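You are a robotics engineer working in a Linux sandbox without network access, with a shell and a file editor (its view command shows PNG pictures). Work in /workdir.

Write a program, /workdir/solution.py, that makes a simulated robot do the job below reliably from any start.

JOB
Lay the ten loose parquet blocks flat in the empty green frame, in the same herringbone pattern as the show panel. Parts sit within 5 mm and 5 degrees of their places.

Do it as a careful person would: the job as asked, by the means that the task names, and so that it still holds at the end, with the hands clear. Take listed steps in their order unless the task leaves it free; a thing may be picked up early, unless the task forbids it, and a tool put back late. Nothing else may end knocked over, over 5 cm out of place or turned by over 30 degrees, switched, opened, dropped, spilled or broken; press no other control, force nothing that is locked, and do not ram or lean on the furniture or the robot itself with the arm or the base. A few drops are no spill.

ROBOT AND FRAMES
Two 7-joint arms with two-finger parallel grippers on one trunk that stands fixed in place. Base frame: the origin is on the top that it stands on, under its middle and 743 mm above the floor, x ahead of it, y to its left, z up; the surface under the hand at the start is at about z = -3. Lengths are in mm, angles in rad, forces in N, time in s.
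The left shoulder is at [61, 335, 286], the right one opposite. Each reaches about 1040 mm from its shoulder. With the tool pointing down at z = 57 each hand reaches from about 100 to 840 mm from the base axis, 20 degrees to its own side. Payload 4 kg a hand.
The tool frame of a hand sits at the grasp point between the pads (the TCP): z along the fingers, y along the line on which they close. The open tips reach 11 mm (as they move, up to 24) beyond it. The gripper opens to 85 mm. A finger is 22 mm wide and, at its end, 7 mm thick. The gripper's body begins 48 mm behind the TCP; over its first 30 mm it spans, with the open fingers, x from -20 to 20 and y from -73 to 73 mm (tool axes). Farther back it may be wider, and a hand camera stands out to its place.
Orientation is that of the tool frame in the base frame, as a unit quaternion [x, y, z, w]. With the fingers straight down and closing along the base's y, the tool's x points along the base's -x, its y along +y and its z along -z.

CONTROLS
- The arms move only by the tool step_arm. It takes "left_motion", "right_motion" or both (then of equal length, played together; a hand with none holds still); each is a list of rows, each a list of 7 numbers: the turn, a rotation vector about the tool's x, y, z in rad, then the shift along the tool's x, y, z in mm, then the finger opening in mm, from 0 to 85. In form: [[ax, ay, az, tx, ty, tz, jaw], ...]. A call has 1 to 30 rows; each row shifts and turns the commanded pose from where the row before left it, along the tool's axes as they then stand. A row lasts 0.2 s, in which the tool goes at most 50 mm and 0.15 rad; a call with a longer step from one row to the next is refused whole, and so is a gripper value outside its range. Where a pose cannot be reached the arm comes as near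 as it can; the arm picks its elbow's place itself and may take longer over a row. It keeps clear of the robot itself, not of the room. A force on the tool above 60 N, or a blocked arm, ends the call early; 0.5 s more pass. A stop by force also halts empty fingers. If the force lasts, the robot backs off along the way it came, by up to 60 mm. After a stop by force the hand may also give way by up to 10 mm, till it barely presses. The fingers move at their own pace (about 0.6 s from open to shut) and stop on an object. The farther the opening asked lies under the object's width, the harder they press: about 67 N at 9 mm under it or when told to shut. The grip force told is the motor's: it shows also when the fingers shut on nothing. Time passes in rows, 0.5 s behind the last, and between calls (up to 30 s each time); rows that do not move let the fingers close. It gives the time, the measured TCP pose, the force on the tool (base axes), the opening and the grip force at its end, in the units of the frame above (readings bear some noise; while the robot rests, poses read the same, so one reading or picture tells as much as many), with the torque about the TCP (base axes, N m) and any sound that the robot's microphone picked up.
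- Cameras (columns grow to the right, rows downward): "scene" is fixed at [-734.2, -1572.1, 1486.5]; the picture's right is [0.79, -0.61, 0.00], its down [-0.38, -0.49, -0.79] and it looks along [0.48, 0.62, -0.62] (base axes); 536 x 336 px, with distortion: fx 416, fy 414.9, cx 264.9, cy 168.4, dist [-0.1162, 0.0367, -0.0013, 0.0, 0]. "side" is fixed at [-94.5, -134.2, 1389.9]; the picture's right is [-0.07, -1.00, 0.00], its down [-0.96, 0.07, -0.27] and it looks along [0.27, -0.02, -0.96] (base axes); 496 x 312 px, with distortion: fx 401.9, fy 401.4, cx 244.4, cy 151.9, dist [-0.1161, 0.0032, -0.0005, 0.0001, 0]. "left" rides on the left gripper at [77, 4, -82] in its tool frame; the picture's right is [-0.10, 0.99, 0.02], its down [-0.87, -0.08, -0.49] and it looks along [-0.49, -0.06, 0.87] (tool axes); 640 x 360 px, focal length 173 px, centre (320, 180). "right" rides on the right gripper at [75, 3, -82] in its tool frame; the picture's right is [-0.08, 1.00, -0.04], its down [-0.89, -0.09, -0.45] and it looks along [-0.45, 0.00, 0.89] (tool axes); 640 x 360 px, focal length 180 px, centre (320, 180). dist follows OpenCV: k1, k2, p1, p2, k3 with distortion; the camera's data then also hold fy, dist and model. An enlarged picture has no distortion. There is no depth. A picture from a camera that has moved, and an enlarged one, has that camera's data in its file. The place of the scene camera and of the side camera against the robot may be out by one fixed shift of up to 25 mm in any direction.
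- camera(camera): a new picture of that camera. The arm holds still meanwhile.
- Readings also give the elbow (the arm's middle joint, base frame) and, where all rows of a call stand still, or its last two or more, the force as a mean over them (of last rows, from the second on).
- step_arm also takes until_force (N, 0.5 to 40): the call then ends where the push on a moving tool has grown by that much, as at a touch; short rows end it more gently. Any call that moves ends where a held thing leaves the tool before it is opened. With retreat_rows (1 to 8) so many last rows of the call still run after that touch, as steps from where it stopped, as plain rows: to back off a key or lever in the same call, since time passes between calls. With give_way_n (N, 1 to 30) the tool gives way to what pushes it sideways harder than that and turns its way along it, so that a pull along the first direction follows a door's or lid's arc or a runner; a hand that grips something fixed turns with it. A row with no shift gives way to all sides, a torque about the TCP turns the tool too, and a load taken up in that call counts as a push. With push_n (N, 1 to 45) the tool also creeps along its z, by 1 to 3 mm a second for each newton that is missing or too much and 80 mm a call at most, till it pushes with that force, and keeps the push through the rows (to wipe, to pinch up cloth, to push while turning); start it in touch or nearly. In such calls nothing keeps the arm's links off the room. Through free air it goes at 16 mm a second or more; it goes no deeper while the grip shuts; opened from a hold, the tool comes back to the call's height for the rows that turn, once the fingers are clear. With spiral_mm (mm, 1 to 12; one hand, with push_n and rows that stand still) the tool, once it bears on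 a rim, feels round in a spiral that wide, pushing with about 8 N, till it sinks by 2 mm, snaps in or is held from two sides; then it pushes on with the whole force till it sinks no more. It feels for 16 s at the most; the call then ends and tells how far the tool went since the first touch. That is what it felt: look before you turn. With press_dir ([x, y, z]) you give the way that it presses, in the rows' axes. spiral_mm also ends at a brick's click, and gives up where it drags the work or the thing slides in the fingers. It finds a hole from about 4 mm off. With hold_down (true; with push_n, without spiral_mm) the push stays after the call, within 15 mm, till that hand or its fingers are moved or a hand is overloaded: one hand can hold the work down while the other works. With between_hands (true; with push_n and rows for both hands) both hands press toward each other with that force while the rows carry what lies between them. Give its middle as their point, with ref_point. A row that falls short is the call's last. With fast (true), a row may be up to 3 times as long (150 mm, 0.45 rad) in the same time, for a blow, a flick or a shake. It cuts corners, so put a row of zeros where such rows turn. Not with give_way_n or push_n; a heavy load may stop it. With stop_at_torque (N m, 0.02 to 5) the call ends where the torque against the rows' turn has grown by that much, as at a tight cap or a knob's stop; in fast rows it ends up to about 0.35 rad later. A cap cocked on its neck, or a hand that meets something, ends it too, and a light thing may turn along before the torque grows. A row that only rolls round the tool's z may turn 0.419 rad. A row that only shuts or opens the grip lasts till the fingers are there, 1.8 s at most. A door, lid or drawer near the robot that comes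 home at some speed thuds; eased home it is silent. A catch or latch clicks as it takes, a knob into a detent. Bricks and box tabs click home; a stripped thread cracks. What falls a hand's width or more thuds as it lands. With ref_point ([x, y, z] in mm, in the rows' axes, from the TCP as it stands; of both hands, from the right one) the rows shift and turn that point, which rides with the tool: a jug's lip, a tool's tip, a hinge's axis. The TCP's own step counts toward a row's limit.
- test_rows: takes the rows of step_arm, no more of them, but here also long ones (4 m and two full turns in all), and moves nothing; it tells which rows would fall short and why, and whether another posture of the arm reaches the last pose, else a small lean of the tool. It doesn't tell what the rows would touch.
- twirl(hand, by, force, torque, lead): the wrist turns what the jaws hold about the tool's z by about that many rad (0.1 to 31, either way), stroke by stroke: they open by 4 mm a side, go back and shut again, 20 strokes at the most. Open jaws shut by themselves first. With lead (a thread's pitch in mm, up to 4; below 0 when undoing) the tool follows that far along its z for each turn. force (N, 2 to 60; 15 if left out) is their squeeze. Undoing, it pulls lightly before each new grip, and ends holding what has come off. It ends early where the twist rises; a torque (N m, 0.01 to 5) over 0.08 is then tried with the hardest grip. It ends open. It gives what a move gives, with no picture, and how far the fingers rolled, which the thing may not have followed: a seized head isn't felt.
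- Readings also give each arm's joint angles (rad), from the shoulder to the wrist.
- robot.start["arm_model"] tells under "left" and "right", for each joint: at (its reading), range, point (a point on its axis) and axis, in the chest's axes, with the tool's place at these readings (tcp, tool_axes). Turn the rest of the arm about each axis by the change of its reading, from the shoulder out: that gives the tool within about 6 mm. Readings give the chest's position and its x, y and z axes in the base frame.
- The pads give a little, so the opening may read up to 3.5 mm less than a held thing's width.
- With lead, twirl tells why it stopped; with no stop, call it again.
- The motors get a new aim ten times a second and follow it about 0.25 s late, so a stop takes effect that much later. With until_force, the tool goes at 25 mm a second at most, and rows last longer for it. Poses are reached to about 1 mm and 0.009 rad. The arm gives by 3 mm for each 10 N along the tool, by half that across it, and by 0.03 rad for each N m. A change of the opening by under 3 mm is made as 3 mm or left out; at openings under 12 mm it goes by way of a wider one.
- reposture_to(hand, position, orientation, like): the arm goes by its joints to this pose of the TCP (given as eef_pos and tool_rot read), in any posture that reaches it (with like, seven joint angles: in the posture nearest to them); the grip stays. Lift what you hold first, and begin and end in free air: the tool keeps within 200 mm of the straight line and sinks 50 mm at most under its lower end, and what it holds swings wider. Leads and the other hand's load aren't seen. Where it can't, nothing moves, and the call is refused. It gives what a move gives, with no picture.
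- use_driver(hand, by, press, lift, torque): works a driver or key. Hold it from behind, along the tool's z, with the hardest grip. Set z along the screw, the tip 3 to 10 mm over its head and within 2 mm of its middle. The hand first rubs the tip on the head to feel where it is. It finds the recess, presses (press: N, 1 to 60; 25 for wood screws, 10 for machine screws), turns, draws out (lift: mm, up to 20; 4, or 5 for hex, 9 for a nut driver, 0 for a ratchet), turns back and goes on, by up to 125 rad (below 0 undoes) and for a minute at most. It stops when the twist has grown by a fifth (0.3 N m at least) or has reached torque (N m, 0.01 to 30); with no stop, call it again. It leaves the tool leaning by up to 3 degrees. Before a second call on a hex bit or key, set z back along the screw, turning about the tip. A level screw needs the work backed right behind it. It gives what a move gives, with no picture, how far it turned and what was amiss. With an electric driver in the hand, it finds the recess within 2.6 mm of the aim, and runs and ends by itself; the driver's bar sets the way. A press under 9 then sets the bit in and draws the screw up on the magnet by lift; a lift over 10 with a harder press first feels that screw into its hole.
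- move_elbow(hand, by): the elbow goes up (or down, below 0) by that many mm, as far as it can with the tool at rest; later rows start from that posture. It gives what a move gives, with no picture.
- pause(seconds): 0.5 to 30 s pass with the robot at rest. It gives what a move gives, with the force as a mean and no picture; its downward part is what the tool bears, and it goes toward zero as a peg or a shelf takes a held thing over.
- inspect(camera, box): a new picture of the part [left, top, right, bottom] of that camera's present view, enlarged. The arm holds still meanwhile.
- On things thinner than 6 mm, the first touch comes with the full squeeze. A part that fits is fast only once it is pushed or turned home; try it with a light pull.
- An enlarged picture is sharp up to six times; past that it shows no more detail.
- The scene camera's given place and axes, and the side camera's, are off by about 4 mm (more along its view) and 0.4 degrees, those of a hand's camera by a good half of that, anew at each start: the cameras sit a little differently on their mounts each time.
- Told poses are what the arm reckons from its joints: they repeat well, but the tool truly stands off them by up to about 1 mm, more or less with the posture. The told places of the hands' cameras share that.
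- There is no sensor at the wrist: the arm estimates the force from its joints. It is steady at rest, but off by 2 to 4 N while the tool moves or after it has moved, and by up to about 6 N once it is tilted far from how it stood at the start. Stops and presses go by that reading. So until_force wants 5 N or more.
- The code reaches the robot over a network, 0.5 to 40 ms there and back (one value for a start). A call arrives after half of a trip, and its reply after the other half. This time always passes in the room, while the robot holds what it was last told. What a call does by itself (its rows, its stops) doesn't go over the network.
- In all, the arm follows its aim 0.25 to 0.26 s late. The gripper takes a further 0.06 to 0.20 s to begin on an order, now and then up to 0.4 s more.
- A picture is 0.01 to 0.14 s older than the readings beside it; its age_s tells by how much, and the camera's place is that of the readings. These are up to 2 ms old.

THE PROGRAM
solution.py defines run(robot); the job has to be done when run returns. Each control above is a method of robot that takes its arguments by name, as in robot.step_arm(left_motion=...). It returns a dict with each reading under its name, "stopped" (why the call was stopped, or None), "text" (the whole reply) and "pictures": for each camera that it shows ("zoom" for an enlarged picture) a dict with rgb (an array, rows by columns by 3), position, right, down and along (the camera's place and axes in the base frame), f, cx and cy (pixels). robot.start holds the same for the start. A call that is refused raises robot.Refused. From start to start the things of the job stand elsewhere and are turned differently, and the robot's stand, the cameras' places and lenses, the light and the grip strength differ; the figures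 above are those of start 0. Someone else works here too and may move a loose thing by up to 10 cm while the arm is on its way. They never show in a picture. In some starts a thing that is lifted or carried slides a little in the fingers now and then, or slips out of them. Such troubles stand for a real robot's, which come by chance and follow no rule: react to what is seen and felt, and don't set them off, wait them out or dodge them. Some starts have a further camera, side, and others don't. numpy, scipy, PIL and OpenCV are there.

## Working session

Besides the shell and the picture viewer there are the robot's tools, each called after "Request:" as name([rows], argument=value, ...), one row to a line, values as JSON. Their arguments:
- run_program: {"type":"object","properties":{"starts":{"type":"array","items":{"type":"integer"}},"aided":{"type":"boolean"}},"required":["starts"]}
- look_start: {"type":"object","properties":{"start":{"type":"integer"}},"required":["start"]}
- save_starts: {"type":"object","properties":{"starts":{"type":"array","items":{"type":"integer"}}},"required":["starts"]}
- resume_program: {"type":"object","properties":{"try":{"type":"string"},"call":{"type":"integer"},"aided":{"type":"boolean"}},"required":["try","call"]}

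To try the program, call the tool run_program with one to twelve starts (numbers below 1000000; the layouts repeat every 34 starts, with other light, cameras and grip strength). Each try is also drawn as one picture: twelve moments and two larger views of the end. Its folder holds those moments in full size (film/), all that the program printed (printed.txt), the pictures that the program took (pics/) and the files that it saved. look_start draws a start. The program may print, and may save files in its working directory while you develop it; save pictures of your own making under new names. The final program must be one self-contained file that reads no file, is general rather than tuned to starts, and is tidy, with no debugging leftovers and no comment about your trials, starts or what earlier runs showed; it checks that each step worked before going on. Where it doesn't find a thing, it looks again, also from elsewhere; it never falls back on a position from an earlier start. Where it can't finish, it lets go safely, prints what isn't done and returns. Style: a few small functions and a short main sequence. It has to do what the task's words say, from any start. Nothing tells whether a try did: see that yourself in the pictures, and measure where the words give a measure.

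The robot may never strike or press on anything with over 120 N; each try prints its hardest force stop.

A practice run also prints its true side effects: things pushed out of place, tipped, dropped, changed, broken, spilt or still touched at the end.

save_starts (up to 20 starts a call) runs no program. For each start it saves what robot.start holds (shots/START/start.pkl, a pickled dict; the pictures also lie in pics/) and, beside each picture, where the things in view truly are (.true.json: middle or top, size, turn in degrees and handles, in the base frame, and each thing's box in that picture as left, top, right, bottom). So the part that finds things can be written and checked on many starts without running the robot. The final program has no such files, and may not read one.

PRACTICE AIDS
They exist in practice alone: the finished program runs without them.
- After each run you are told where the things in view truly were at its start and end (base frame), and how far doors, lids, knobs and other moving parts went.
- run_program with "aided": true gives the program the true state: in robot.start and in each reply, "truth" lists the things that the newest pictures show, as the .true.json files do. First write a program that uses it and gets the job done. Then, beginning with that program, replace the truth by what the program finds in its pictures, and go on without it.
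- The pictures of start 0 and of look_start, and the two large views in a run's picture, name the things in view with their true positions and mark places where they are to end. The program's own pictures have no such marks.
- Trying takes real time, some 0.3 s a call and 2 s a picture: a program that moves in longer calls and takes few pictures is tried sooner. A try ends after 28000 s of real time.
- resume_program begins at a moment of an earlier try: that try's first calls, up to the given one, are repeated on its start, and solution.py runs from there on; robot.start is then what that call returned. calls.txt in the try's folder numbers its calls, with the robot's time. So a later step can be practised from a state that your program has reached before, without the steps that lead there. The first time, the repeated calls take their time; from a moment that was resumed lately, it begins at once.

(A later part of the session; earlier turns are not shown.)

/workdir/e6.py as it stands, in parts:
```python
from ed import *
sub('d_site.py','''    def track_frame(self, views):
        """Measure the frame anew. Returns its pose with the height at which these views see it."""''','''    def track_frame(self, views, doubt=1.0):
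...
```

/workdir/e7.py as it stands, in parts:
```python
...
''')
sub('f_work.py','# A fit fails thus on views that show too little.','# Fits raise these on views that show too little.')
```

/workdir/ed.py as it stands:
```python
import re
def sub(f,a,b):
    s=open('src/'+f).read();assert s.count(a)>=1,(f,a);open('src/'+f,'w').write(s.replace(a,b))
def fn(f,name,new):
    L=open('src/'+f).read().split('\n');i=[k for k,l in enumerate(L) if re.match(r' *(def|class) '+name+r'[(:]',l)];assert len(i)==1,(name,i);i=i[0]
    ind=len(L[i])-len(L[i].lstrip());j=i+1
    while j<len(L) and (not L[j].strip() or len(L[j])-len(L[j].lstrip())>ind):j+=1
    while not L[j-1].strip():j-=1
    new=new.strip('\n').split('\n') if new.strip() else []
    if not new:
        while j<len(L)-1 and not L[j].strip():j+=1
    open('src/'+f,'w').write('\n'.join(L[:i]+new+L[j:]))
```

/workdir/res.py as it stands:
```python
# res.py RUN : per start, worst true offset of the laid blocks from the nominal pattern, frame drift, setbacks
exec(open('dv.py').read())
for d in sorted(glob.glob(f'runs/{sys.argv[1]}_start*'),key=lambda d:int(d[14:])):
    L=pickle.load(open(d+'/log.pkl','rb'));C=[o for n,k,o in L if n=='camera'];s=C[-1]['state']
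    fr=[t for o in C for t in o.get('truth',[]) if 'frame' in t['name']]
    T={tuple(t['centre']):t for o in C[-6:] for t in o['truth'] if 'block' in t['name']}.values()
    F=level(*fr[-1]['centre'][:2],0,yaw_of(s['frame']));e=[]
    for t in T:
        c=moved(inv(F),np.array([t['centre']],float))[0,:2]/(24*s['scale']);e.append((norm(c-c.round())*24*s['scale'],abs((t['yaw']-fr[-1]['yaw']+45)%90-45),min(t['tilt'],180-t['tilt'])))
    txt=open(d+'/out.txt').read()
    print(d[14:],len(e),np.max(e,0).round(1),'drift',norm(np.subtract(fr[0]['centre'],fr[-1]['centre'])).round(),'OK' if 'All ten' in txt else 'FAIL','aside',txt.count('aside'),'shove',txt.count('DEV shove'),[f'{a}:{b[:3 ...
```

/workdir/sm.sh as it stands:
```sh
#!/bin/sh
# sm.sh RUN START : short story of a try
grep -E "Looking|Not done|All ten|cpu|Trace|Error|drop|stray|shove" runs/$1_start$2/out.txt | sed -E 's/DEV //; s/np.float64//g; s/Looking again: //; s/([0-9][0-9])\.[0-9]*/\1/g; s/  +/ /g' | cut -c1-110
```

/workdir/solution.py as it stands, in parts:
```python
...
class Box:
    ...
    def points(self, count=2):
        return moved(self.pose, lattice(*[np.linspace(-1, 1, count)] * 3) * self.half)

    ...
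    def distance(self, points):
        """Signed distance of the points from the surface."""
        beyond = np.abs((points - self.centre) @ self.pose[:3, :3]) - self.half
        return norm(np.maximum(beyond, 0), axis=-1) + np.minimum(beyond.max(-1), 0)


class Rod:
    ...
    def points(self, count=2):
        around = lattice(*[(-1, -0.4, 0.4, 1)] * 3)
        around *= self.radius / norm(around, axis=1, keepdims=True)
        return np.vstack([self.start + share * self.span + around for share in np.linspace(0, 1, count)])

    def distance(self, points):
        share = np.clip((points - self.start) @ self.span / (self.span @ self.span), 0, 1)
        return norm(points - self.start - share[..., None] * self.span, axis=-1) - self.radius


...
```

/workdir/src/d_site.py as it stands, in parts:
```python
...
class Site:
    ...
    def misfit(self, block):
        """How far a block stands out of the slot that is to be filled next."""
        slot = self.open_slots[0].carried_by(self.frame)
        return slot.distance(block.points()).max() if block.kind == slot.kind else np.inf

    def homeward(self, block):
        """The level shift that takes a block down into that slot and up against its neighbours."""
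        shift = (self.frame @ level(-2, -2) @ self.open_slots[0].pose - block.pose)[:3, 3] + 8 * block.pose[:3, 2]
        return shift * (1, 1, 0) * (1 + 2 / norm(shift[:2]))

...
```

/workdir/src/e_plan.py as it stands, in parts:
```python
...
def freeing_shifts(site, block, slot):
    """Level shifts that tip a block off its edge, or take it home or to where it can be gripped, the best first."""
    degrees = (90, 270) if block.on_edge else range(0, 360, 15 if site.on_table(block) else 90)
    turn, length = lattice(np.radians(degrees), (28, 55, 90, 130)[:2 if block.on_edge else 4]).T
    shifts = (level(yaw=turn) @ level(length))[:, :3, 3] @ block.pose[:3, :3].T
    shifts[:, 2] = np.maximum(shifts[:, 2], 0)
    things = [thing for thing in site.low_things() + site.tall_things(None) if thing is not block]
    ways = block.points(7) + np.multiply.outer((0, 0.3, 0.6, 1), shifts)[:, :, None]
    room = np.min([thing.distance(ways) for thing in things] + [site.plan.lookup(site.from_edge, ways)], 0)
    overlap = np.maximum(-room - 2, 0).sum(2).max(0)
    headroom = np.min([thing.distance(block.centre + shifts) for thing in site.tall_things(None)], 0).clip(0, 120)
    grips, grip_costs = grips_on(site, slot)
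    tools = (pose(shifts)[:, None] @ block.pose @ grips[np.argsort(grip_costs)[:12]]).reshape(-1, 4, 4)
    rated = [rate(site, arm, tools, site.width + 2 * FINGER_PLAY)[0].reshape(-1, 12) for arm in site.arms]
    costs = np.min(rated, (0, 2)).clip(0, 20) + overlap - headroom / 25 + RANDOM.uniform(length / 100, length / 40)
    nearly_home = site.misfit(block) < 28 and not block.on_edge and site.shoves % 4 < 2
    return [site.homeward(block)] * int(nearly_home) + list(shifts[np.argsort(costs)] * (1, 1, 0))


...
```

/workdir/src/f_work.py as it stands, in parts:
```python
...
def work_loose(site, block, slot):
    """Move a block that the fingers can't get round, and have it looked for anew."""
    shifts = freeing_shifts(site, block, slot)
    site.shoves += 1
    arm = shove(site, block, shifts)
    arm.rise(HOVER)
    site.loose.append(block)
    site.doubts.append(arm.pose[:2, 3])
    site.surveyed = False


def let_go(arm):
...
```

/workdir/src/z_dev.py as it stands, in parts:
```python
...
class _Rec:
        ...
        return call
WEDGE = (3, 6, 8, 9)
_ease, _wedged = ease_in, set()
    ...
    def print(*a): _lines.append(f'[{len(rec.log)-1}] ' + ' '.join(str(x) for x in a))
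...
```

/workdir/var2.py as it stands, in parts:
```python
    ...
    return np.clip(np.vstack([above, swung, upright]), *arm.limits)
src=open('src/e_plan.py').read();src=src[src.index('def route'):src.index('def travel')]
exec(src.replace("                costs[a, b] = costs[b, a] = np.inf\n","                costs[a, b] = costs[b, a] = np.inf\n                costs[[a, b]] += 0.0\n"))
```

Request:
run_program(starts=[34016,20409,10203,13604,23810,37421], aided=true)

```text
start 34016: the program ran to its end; ended at 1670 s after 789 calls; force stops 0; side effects: none; picture: runs/021_start34016/film.png
truly, at the start (base frame, mm): long smoked oak block middle [183.0, -219.0, 5.0], turned 120.0 degrees; long oak block middle [776.0, 83.0, 5.0], turned -161.0 degrees; long oak block middle [210.0, 50.0, 5.0], turned -3.0 degrees; short smoked oak block middle [351.0, 214.0, 5.0], turned 50.0 degrees; long oak block middle [729.0, 246.0, 5.0], turned 20.0 degrees; square smoked oak block middle [113.0, 159.0, 5.0], turned 9.0 degrees; square smoked oak block middle [92.0, 17.0, 5.0], turned -22.0 degrees; short smoked oak block middle [651.0, -284.0, 5.0], turned 80.0 degrees; long oak block middle [195.0, -34.0, 5.0], turned 174.0 degrees; long smoked oak block middle [769.0, -37.0, 5.0], turned 136.0 degrees; show panel middle [440.0, -251.0, 121.0], turned 176.0 degrees; parquet frame middle [480.0, -14.0, 7.0], turned 177.0 degrees
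truly, at the end (base frame, mm): long smoked oak block middle [369.0, 15.0, 17.0], turned -93.0 degrees; long oak block middle [458.0, -35.0, 17.0], turned 178.0 degrees; long oak block middle [554.0, 52.0, 17.0], turned -3.0 degrees; short smoked oak block middle [549.0, -64.0, 17.0], turned 87.0 degrees; long oak block middle [411.0, -81.0, 17.0], turned -3.0 degrees; square smoked oak block middle [462.0, 56.0, 17.0], turned 87.0 degrees; square smoked oak block middle [502.0, -84.0, 17.0], turned 87.0 degrees; short smoked oak block middle [416.0, 35.0, 17.0], turned 87.0 degrees; long oak block middle [506.0, 9.0, 17.0], turned -3.0 degrees; long smoked oak block middle [595.0, -43.0, 17.0], turned 87.0 degrees; show panel middle [440.0, -251.0, 121.0], turned 176.0 degrees; parquet frame middle [481.0, -14.0, 7.0], turned 177.0 degrees

start 20409: the program ran to its end; ended at 2062 s after 1073 calls; force stops 0; side effects: none; picture: runs/021_start20409/film.png
truly, at the start (base frame, mm): long smoked oak block middle [500.0, 301.0, 2.0], turned -174.0 degrees; long oak block middle [84.0, 155.0, 2.0], turned -179.0 degrees; long oak block middle [59.0, -209.0, 2.0], turned -2.0 degrees; short smoked oak block middle [196.0, 366.0, 2.0], turned 50.0 degrees; long oak block middle [404.0, 434.0, 2.0], turned 51.0 degrees; square smoked oak block middle [276.0, -318.0, 2.0], turned 63.0 degrees; square smoked oak block middle [194.0, -341.0, 2.0], turned 14.0 degrees; short smoked oak block middle [637.0, -234.0, 2.0], turned 158.0 degrees; long oak block middle [439.0, -189.0, 2.0], turned 5.0 degrees; long smoked oak block middle [392.0, -330.0, 2.0], turned -66.0 degrees; show panel middle [573.0, 46.0, 123.0], turned -85.0 degrees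; parquet frame middle [315.0, 12.0, 4.0], turned -87.0 degrees
truly, at the end (base frame, mm): long smoked oak block middle [295.0, -109.0, 15.0], turned 3.0 degrees; long oak block middle [288.0, 37.0, 15.0], turned 92.0 degrees; long oak block middle [392.0, -58.0, 15.0], turned 93.0 degrees; short smoked oak block middle [269.0, -62.0, 15.0], turned 2.0 degrees; long oak block middle [238.0, 83.0, 15.0], turned -87.0 degrees; square smoked oak block middle [242.0, -14.0, 15.0], turned -178.0 degrees; square smoked oak block middle [387.0, 42.0, 15.0], turned -177.0 degrees; short smoked oak block middle [360.0, 89.0, 15.0], turned -177.0 degrees; long oak block middle [339.0, -9.0, 15.0], turned 93.0 degrees; long smoked oak block middle [333.0, 137.0, 15.0], turned 3.0 degrees; show panel middle [573.0, 46.0, 123.0], turned -85.0 degrees; parquet frame middle [315.0, 12.0, 4.0], turned -87.0 degrees

start 10203: the program ran to its end; ended at 1486 s after 732 calls; force stops 0; side effects: none; picture: runs/021_start10203/film.png
truly, at the start (base frame, mm): long smoked oak block middle [186.0, 282.0, 3.0], turned -106.0 degrees; long oak block middle [115.0, -14.0, 3.0], turned 105.0 degrees; long oak block middle [733.0, -34.0, 3.0], turned 178.0 degrees; short smoked oak block middle [327.0, 241.0, 3.0], turned 121.0 degrees; long oak block middle [741.0, -100.0, 3.0], turned 179.0 degrees; square smoked oak block middle [200.0, 124.0, 3.0], turned 166.0 degrees; square smoked oak block middle [228.0, -221.0, 3.0], turned -30.0 degrees; short smoked oak block middle [225.0, 17.0, 3.0], turned -22.0 degrees; long oak block middle [781.0, -218.0, 3.0], turned 87.0 degrees; long smoked oak block middle [742.0, 98.0, 3.0], turned -93.0 degrees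; show panel middle [472.0, -267.0, 132.0], turned 169.0 degrees; parquet frame middle [455.0, 7.0, 5.0], turned 173.0 degrees
truly, at the end (base frame, mm): long smoked oak block middle [567.0, -28.0, 15.0], turned -97.0 degrees; long oak block middle [432.0, -12.0, 15.0], turned -6.0 degrees; long oak block middle [532.0, 68.0, 15.0], turned 173.0 degrees; short smoked oak block middle [394.0, 61.0, 15.0], turned 83.0 degrees; long oak block middle [482.0, 29.0, 15.0], turned 173.0 degrees; square smoked oak block middle [442.0, 79.0, 15.0], turned 83.0 degrees; square smoked oak block middle [472.0, -64.0, 15.0], turned -96.0 degrees; short smoked oak block middle [520.0, -45.0, 15.0], turned 83.0 degrees; long oak block middle [381.0, -52.0, 15.0], turned 174.0 degrees; long smoked oak block middle [347.0, 44.0, 15.0], turned -97.0 degrees; parquet frame middle [455.0, 7.0, 5.0], turned 173.0 degrees

start 13604: the program ran to its end; ended at 1544 s after 771 calls; force stops 0; side effects: none; picture: runs/021_start13604/film.png
truly, at the start (base frame, mm): long smoked oak block middle [244.0, 583.0, 5.0], turned 110.0 degrees; long oak block middle [4.0, 453.0, 5.0], turned 45.0 degrees; long oak block middle [142.0, 560.0, 5.0], turned -61.0 degrees; short smoked oak block middle [237.0, -39.0, 5.0], turned -96.0 degrees; long oak block middle [153.0, -118.0, 5.0], turned -82.0 degrees; square smoked oak block middle [355.0, 46.0, 5.0], turned -50.0 degrees; square smoked oak block middle [90.0, 100.0, 5.0], turned -73.0 degrees; short smoked oak block middle [550.0, -67.0, 5.0], turned -48.0 degrees; long oak block middle [385.0, 610.0, 5.0], turned -111.0 degrees; long smoked oak block middle [421.0, -104.0, 5.0], turned 82.0 degrees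; show panel middle [579.0, 271.0, 133.0], turned -91.0 degrees; parquet frame middle [277.0, 254.0, 7.0], turned -84.0 degrees; wax carton middle [578.0, 884.0, 58.0], turned -80.0 degrees
truly, at the end (base frame, mm): long smoked oak block middle [265.0, 135.0, 17.0], turned 6.0 degrees; long oak block middle [302.0, 234.0, 17.0], turned 96.0 degrees; long oak block middle [249.0, 276.0, 17.0], turned -84.0 degrees; short smoked oak block middle [317.0, 332.0, 17.0], turned -174.0 degrees; long oak block middle [355.0, 193.0, 17.0], turned -84.0 degrees; square smoked oak block middle [208.0, 224.0, 17.0], turned 6.0 degrees; square smoked oak block middle [344.0, 287.0, 17.0], turned 6.0 degrees; short smoked oak block middle [236.0, 180.0, 17.0], turned 6.0 degrees; long oak block middle [198.0, 318.0, 17.0], turned 96.0 degrees; long smoked oak block middle [288.0, 376.0, 17.0], turned -174.0 degrees

start 23810: the program ran to its end; ended at 923 s after 495 calls; force stops 0; side effects: none; picture: runs/021_start23810/film.png
truly, at the start (base frame, mm): long smoked oak block middle [427.0, 483.0, 3.0], turned -146.0 degrees; long oak block middle [547.0, 105.0, 3.0], turned 50.0 degrees; long oak block middle [546.0, 257.0, 3.0], turned -166.0 degrees; short smoked oak block middle [52.0, 154.0, 3.0], turned 108.0 degrees; long oak block middle [167.0, -118.0, 3.0], turned 38.0 degrees; square smoked oak block middle [151.0, -7.0, 3.0], turned -73.0 degrees; square smoked oak block middle [317.0, -109.0, 3.0], turned -52.0 degrees; short smoked oak block middle [757.0, 192.0, 3.0], turned -5.0 degrees; long oak block middle [199.0, -297.0, 3.0], turned 47.0 degrees; long smoked oak block middle [-33.0, -138.0, 3.0], turned -152.0 degrees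; show panel middle [531.0, -148.0, 132.0], turned -137.0 degrees; parquet frame middle [321.0, 116.0, 5.0], turned -139.0 degrees
truly, at the end (base frame, mm): long smoked oak block middle [427.0, 178.0, 15.0], turned 131.0 degrees; long oak block middle [319.0, 85.0, 15.0], turned 41.0 degrees; long oak block middle [328.0, 219.0, 15.0], turned -139.0 degrees; short smoked oak block middle [236.0, 108.0, 15.0], turned 131.0 degrees; long oak block middle [323.0, 152.0, 15.0], turned 41.0 degrees; square smoked oak block middle [386.0, 81.0, 15.0], turned -49.0 degrees; square smoked oak block middle [256.0, 157.0, 15.0], turned -49.0 degrees; short smoked oak block middle [407.0, 128.0, 15.0], turned -49.0 degrees; long oak block middle [315.0, 18.0, 15.0], turned 41.0 degrees; long smoked oak block middle [216.0, 59.0, 15.0], turned 131.0 degrees; show panel middle [531.0, -148.0, 132.0], turned -137.0 degrees

start 37421: the program ran to its end; ended at 1247 s after 673 calls; force stops 0; side effects: none; picture: runs/021_start37421/film.png
truly, at the start (base frame, mm): long smoked oak block middle [147.0, -139.0, 10.0], turned 79.0 degrees; long oak block middle [152.0, 466.0, 10.0], turned 92.0 degrees; long oak block middle [619.0, 11.0, 10.0], turned 171.0 degrees; short smoked oak block middle [405.0, -70.0, 10.0], turned 127.0 degrees; long oak block middle [454.0, 546.0, 10.0], turned -111.0 degrees; square smoked oak block middle [257.0, -94.0, 10.0], turned 74.0 degrees; square smoked oak block middle [93.0, 56.0, 10.0], turned -123.0 degrees; short smoked oak block middle [255.0, 46.0, 10.0], turned -93.0 degrees; long oak block middle [670.0, 492.0, 10.0], turned -72.0 degrees; long smoked oak block middle [335.0, 598.0, 10.0],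 turned -4.0 degrees; parquet frame middle [394.0, 293.0, 12.0], turned -95.0 degrees; show panel middle [687.0, 216.0, 128.0], turned -98.0 degrees; wax carton middle [753.0, 844.0, 60.0], turned -90.0 degrees
truly, at the end (base frame, mm): long smoked oak block middle [361.0, 181.0, 22.0], turned -5.0 degrees; long oak block middle [414.0, 270.0, 22.0], turned 85.0 degrees; long oak block middle [458.0, 220.0, 22.0], turned 85.0 degrees; short smoked oak block middle [341.0, 229.0, 22.0], turned 175.0 degrees; long oak block middle [330.0, 369.0, 22.0], turned -95.0 degrees; square smoked oak block middle [322.0, 277.0, 22.0], turned -5.0 degrees; square smoked oak block middle [464.0, 312.0, 22.0], turned -5.0 degrees; short smoked oak block middle [447.0, 360.0, 22.0], turned -5.0 degrees; long oak block middle [372.0, 319.0, 22.0], turned -95.0 degrees; long smoked oak block middle [426.0, 408.0, 22.0], turned -5.0 degrees
```

```bash
cd /workdir; python3 res.py 021 | cut -c1-80; for s in 20409 10203; do echo == $s; ./sm.sh 021 $s | grep -v "shoved\|slipped" | sed -E 's/stray \[[^]]*\] [0-9] \[[^]]*\]/stray/'; done
```

```text
10203 10 [3.6 1.  0. ] drift 0.0 OK aside 3 shove 7 ['125:a block slipped out of
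13604 10 [3.1 0.  0. ] drift 0.0 OK aside 4 shove 4 ['136:a block is not where i
20409 10 [3.1 1.  0. ] drift 0.0 OK aside 6 shove 3 ['85:a block is not where it
23810 10 [2.9 0.  0. ] drift 1.0 OK aside 1 shove 5 ['120:a block slipped out of
34016 10 [3.3 1.  0. ] drift 1.0 OK aside 3 shove 11 ['128:a block slipped out o
37421 10 [2.8 0.  0. ] drift 0.0 OK aside 4 shove 5 ['98:a block slipped out of 
== 20409
[85] a block is not where it was
[187] stray 0.97 (1, False) False [261 -31 13] [0.01 0. ]
[244] drop wedge 3 10
[269] stray 0.98 (3, True) False [285 36 24] [-0. 0.5]
[449] stray 0.98 (2, False) False [278 -15 36] [-0.02 0.01]
[482] stray 0.98 (2, False) False [282 -4.05 36 ] [-0.01 0.01]
[531] the fingers met something beside a block
[605] drop wedge 6 12
[630] stray 0.96 (3, True) False [331 -12 26] [-0. -0.58]
[786] drop wedge 8 15
[811] stray 0.96 (3, False) False [ 300 -101 26] [-0. 0.57]
[811] shove left [299 -88 73] [ -7.7 -10 -0. ]
[842] stray 0.96 (3, False) False [ 298 -109 14] [-0. -0.]
[842] shove left [ 298 -109 49] [-6.53 4.83 0. ]
[903] drop wedge 9 14
[929] stray 1.0 (3, True) False [376 -55 36] [ 0. -0.06]
[964] stray 0.99 (3, True) True [ 355 -169 36] [0.28 0.28]
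[964] shove left [ 383 -204 81] [-48 43 0. ]
[993] stray 1.0 (3, True) False [ 336 -160 26] [0.22 0.36]
[1073] All ten blocks are laid as the panel shows.
[1073] cpu 345
== 10203
[33] stray 0.99 (3, True) False [740 -99 4.04] [-0.03 0.01]
[33] stray 0.95 (3, True) False [732 -35 3.2 ] [-0. -0.02]
[123] drop wedge 3 13
[148] stray 0.99 (3, True) False [481 38 26] [0.01 0.61]
[252] drop wedge 6 16
[278] stray 0.97 (3, True) False [434 4.68 35] [-0. 0.04]
[324] the left arm was stopped: stopped in row 1 (left hand): the held thing left the tool; the commanded pose
[416] drop wedge 8 14
[443] stray 0.96 (3, False) True [334 44 27 ] [-0. 0.09]
[443] shove left [299 49 73] [65 -8.3 0. ]
[473] stray 0.96 (3, False) False [359 41 27] [-0.02 0.71]
[473] shove left [367 39 74] [-17 6.58 -0. ]
[504] stray 0.97 (3, False) False [344 44 15] [-0. -0.]
[504] shove left [344 44 49] [7.33 2.35 0. ]
[532] drop wedge 9 17
[557] stray 0.99 (3, True) True [381 -61 27] [ 0. -0.04]
[557] shove left [377 -98 73] [ 6.01 65 0. ]
[587] stray 0.99 (3, True) True [381 -59 27] [ 0.01 -0.07]
[587] shove left [377 -88 72] [ 8.51 65 0. ]
[617] stray 0.98 (3, True) False [383 -39 28] [0.01 0.68]
[617] shove left [383 -39 58] [ 6.81 65 0. ]
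[647] stray 0.95 (3, True) False [380 -62 23] [ 0. -0.34]
[647] shove left [381 -59 56] [ -3.08 -26 0. ]
[676] stray 0.98 (3, True) False [378 -78 28] [0.01 0.01]
[732] All ten blocks are laid as the panel shows.
[732] cpu 247
```

```bash
cd /workdir && for s in 34016 13604; do echo == $s; ./sm.sh 021 $s | grep -v "shoved\|slipped" | sed -E 's/stray \[[^]]*\] [0-9] \[[^]]*\]/stray/'; done; grep -h "Looking" runs/021_*/out.txt | sed 's/^[^ ]* Looking again: //' | cut -c1-70 | sort | uniq -c; grep -B3 "not where\|met some" runs/021_start{20409,13604}/out.txt -h | cut -c1-150
```

```text
== 34016
[36] stray 0.98 (2, False) False [ 650 -283 4.51] [ 0. -0.]
[126] drop wedge 3 16
[151] stray 1.0 (3, True) True [500 -4.4 28] [ 0.01 -0.06]
[151] shove left [500 34 74] [ -1.04 -65 0. ]
[181] stray 0.99 (3, True) True [498 -70 29] [ 0. -0.13]
[181] shove left [ 496 -105 75] [ 4.04 92 0. ]
[211] stray 0.99 (3, True) True [500 20 28] [0. 0.07]
[211] shove left [502 56 75] [ -3.63 -65 0. ]
[241] stray 0.99 (3, True) True [487 -36 28] [0.01 0.03]
[241] shove left [509 -6.79 74] [-40 -52 0. ]
[271] stray 0.99 (3, True) False [445 -72 16] [ 0.01 -0.02]
[337] shove right [ 655 -287 38] [38 81 0. ]
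[409] drop wedge 6 16
[434] stray 0.96 (3, True) False [456 -32 27] [0. 0.54]
[474] shove right [100 20 38] [ 71 -54 0. ]
[522] something is in the way of a block
[600] drop wedge 8 15
[626] stray 0.97 (3, False) False [371 4.05 25] [ 0. -0.52]
[626] shove left [358 4.52 57] [-3.78 15 -0. ]
[657] stray 0.96 (3, False) False [367 14 16] [0.01 0.01]
[657] shove left [367 14 50] [6. 3.74 0. ]
[681] drop wedge 9 15
[706] stray 1.0 (3, True) True [406 -87 28] [ 0.01 -0.06]
[706] shove right [ 405 -124 75] [ 2.31 65 0. ]
[735] stray 0.97 (3, True) False [410 -69 28] [0.01 0.66]
[735] shove left [411 -59 75] [ 2.65 -14 -0. ]
[765] stray 1.0 (3, True) False [410 -81 16] [ 0. -0.01]
[765] shove left [417 -81 49] [3.18 5.93 0. ]
[789] All ten blocks are laid as the panel shows.
[789] cpu 317
== 13604
[34] stray 0.4 (3, True) False [ 827 -153 14] [-0.08 0.28]
[44] stray 0.99 (3, True) False [ 5.12 452 3.62] [-0. -0.01]
[136] a block is not where it was
[179] drop wedge 3 11
[205] stray 0.99 (3, True) False [244 274 27] [-0. 0.52]
[264] stray 0.99 (3, True) False [303 204 17] [-0.01 -0.01]
[373] drop wedge 6 12
[399] stray 0.99 (3, True) False [301 229 27] [ 0. -0.47]
[492] stray 0.99 (3, True) False [351 148 27] [ 0.12 -0.03]
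[576] drop wedge 8 15
[601] stray 0.94 (3, False) False [269 142 29] [-0.03 0.56]
[601] shove right [269 155 74] [ -7.33 -10 -0. ]
[630] stray 0.97 (3, False) False [269 131 18] [-0.02 0.02]
[630] shove left [269 130 53] [-7.11 7.56 0. ]
[690] drop wedge 9 18
[717] stray 0.99 (3, True) False [350 188 28 ] [-0.01 -0.53]
[717] shove left [336 186 73] [ 7.45 7.71 -0. ]
[747] stray 0.99 (3, True) False [356 189 17] [0. 0.02]
[747] shove left [356 189 52] [-5.67 5.27 0. ]
[771] All ten blocks are laid as the panel shows.
[771] cpu 260
      2 a block is not where it was
     24 a block slipped out of the left hand
     19 a block slipped out of the right hand
      1 something is in the way of a block
      1 the fingers met something beside a block
      1 the left arm was stopped: stopped in row 1 (left hand): the held thing
[76] DEV  shift [0.69 0.3  2.5 ] [0.49 0.62 1.86] False [0.8, -2.2, -1.6]
[80] DEV  press 0.5
[85] DEV pick left (1, False) [ 276.21 -316.11    2.55] [-0.86 -0.28 -0.  ] 0.02 [ 0. -0.]
[85] Looking again: a block is not where it was
--
[523] DEV  press 0.3
[527] DEV pick right (3, True) [ 439.57 -188.66    2.55] [-0.04 -0.79 -0.24] 1.0 [-0. -0.]
[530] DEV  still 1.0
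[531] Looking again: the fingers met something beside a block
--
[131] DEV pick right (3, True) [ 152.7  -117.79    5.68] [-0.09 -0.43 -0.25] 1.0 [-0.18  0.  ]
[134] DEV  still 1.0
[136] DEV  still 0.18
[136] Looking again: a block is not where it was
```

```bash
cd /workdir && python3 - <<'E'
from ed import *
sub('d_site.py',"        return slot.distance(block.points()).max() if block.kind == slot.kind else np.inf","        return slot.distance(block.points()).max() if block.kind == slot.kind and not block.on_edge else np.inf")
sub('e_plan.py',"""    nearly_home = site.misfit(block) < 28 and not block.on_edge and site.shoves % 4 < 2
    return [site.homeward(block)] * int(nearly_home) + list(shifts[np.argsort(costs)] * (1, 1, 0))
""","""    return list(shifts[np.argsort(costs)] * (1, 1, 0))
""")
sub('e_plan.py',"or take it home or to where it can be gripped","or take it to where it can be gripped")
sub('f_work.py','''    """Move a block that the fingers can't get round, and have it looked for anew."""
    shifts = freeing_shifts(site, block, slot)
    site.shoves += 1
''','''    """Move a block that the fingers can't get round, and have it looked for anew.

    One that is half in its slot is shoved in twice and out twice, by turns.
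    """
    shifts = freeing_shifts(site, block, slot)
    if site.misfit(block) < 30:
        if site.shoves % 4 < 2:
            shifts.insert(0, site.homeward(block))
        site.shoves += 1
''')
sub('z_dev.py',"WEDGE = (3, 6, 8, 9)","WEDGE = ()")
E
./build.sh final; cat > tidy.py <<'E'
import ast,re,collections
s=open('solution.py').read();t=ast.parse(s)
print('lines',s.count('\n'),'long',[i+1 for i,l in enumerate(s.split('\n')) if len(l)>120],'DEV' in s,'open(' in s, 'truth' in s)
w=collections.Counter(re.findall(r'\w+',s))
names={n.name for n in ast.walk(t) if isinstance(n,(ast.FunctionDef,ast.ClassDef))}|{n.id for n in ast.walk(t) if isinstance(n,ast.Name) and isinstance(n.ctx,ast.Store)}|{n.attr for n in ast.walk(t) if isinstance(n,ast.Attribute) and isinstance(n.ctx,ast.Store)}
print('unused',[n for n in names if w[n]<2])
print('longest',sorted([(n.end_lineno-n.lineno+1,n.name) for n in ast.walk(t) if isinstance(n,ast.FunctionDef)])[-4:])
E
python3 tidy.py; cp solution.py final_v3.py; cat meas.py; head -2 m017.txt; python3 -c "print([51000+34*k+l for k,l in enumerate((3,4,9,16,21,10,5,12,14,24,28,33))], 51000%34)"
```

```text
lines 1531 long [] False False False
unused []
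longest [(24, 'pick'), (26, 'map_table'), (28, 'ease_in'), (37, 'route')]
import sys,json,glob,numpy as np
P={'L':[(-5,1),(5,-1)],'O':[(-3,-3),(-1,-1),(1,1),(3,3)],'S':[(-3,2),(3,-2)],'Q':[(-1,3),(1,-3)]}
for l in open(sys.argv[1]):
    s,*v=map(int,l.split());v=np.reshape(v,(10,3))
    T=[]
    for f in glob.glob(f'shots/{s}/**/*.true.json',recursive=True):
        j=json.load(open(f));T+=j if isinstance(j,list) else [x for y in j.values() if isinstance(y,list) for x in y]
    f=[t for t in T if 'frame' in t['name']][0];h=f['size'][0]/324.4*24;a=np.radians(f['yaw']);R=np.array([[np.cos(a),-np.sin(a)],[np.sin(a),np.cos(a)]])
    e=[min(np.linalg.norm((b[:2]-np.array(f['centre'][:2]))@R-np.array(p)*h) for p in P[k]) for k,b in zip('LOOSOQQSOL',v)]
    y=[abs((b[2]-f['yaw']-90*(k!='O')+90)%180-90) for k,b in zip('LOOSOQQSOL',v)]
    print(s,'worst mm',round(max(e),1),'deg',max(y))
65 356 -146 -175 267 -201 -85 318 -243 95 303 -338 5 369 -285 -85 412 -234 5 276 -294 -175 385 -190 5 421 -328 95 332 -384 6
66 299 -98 -177 290 56 93 236 104 -87 365 112 -177 399 -42 -87 242 2 3 392 62 3 271 -48 -177 344 8 -87 335 161 3
[51003, 51038, 51077, 51118, 51157, 51180, 51209, 51250, 51286, 51330, 51368, 51407] 0
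```

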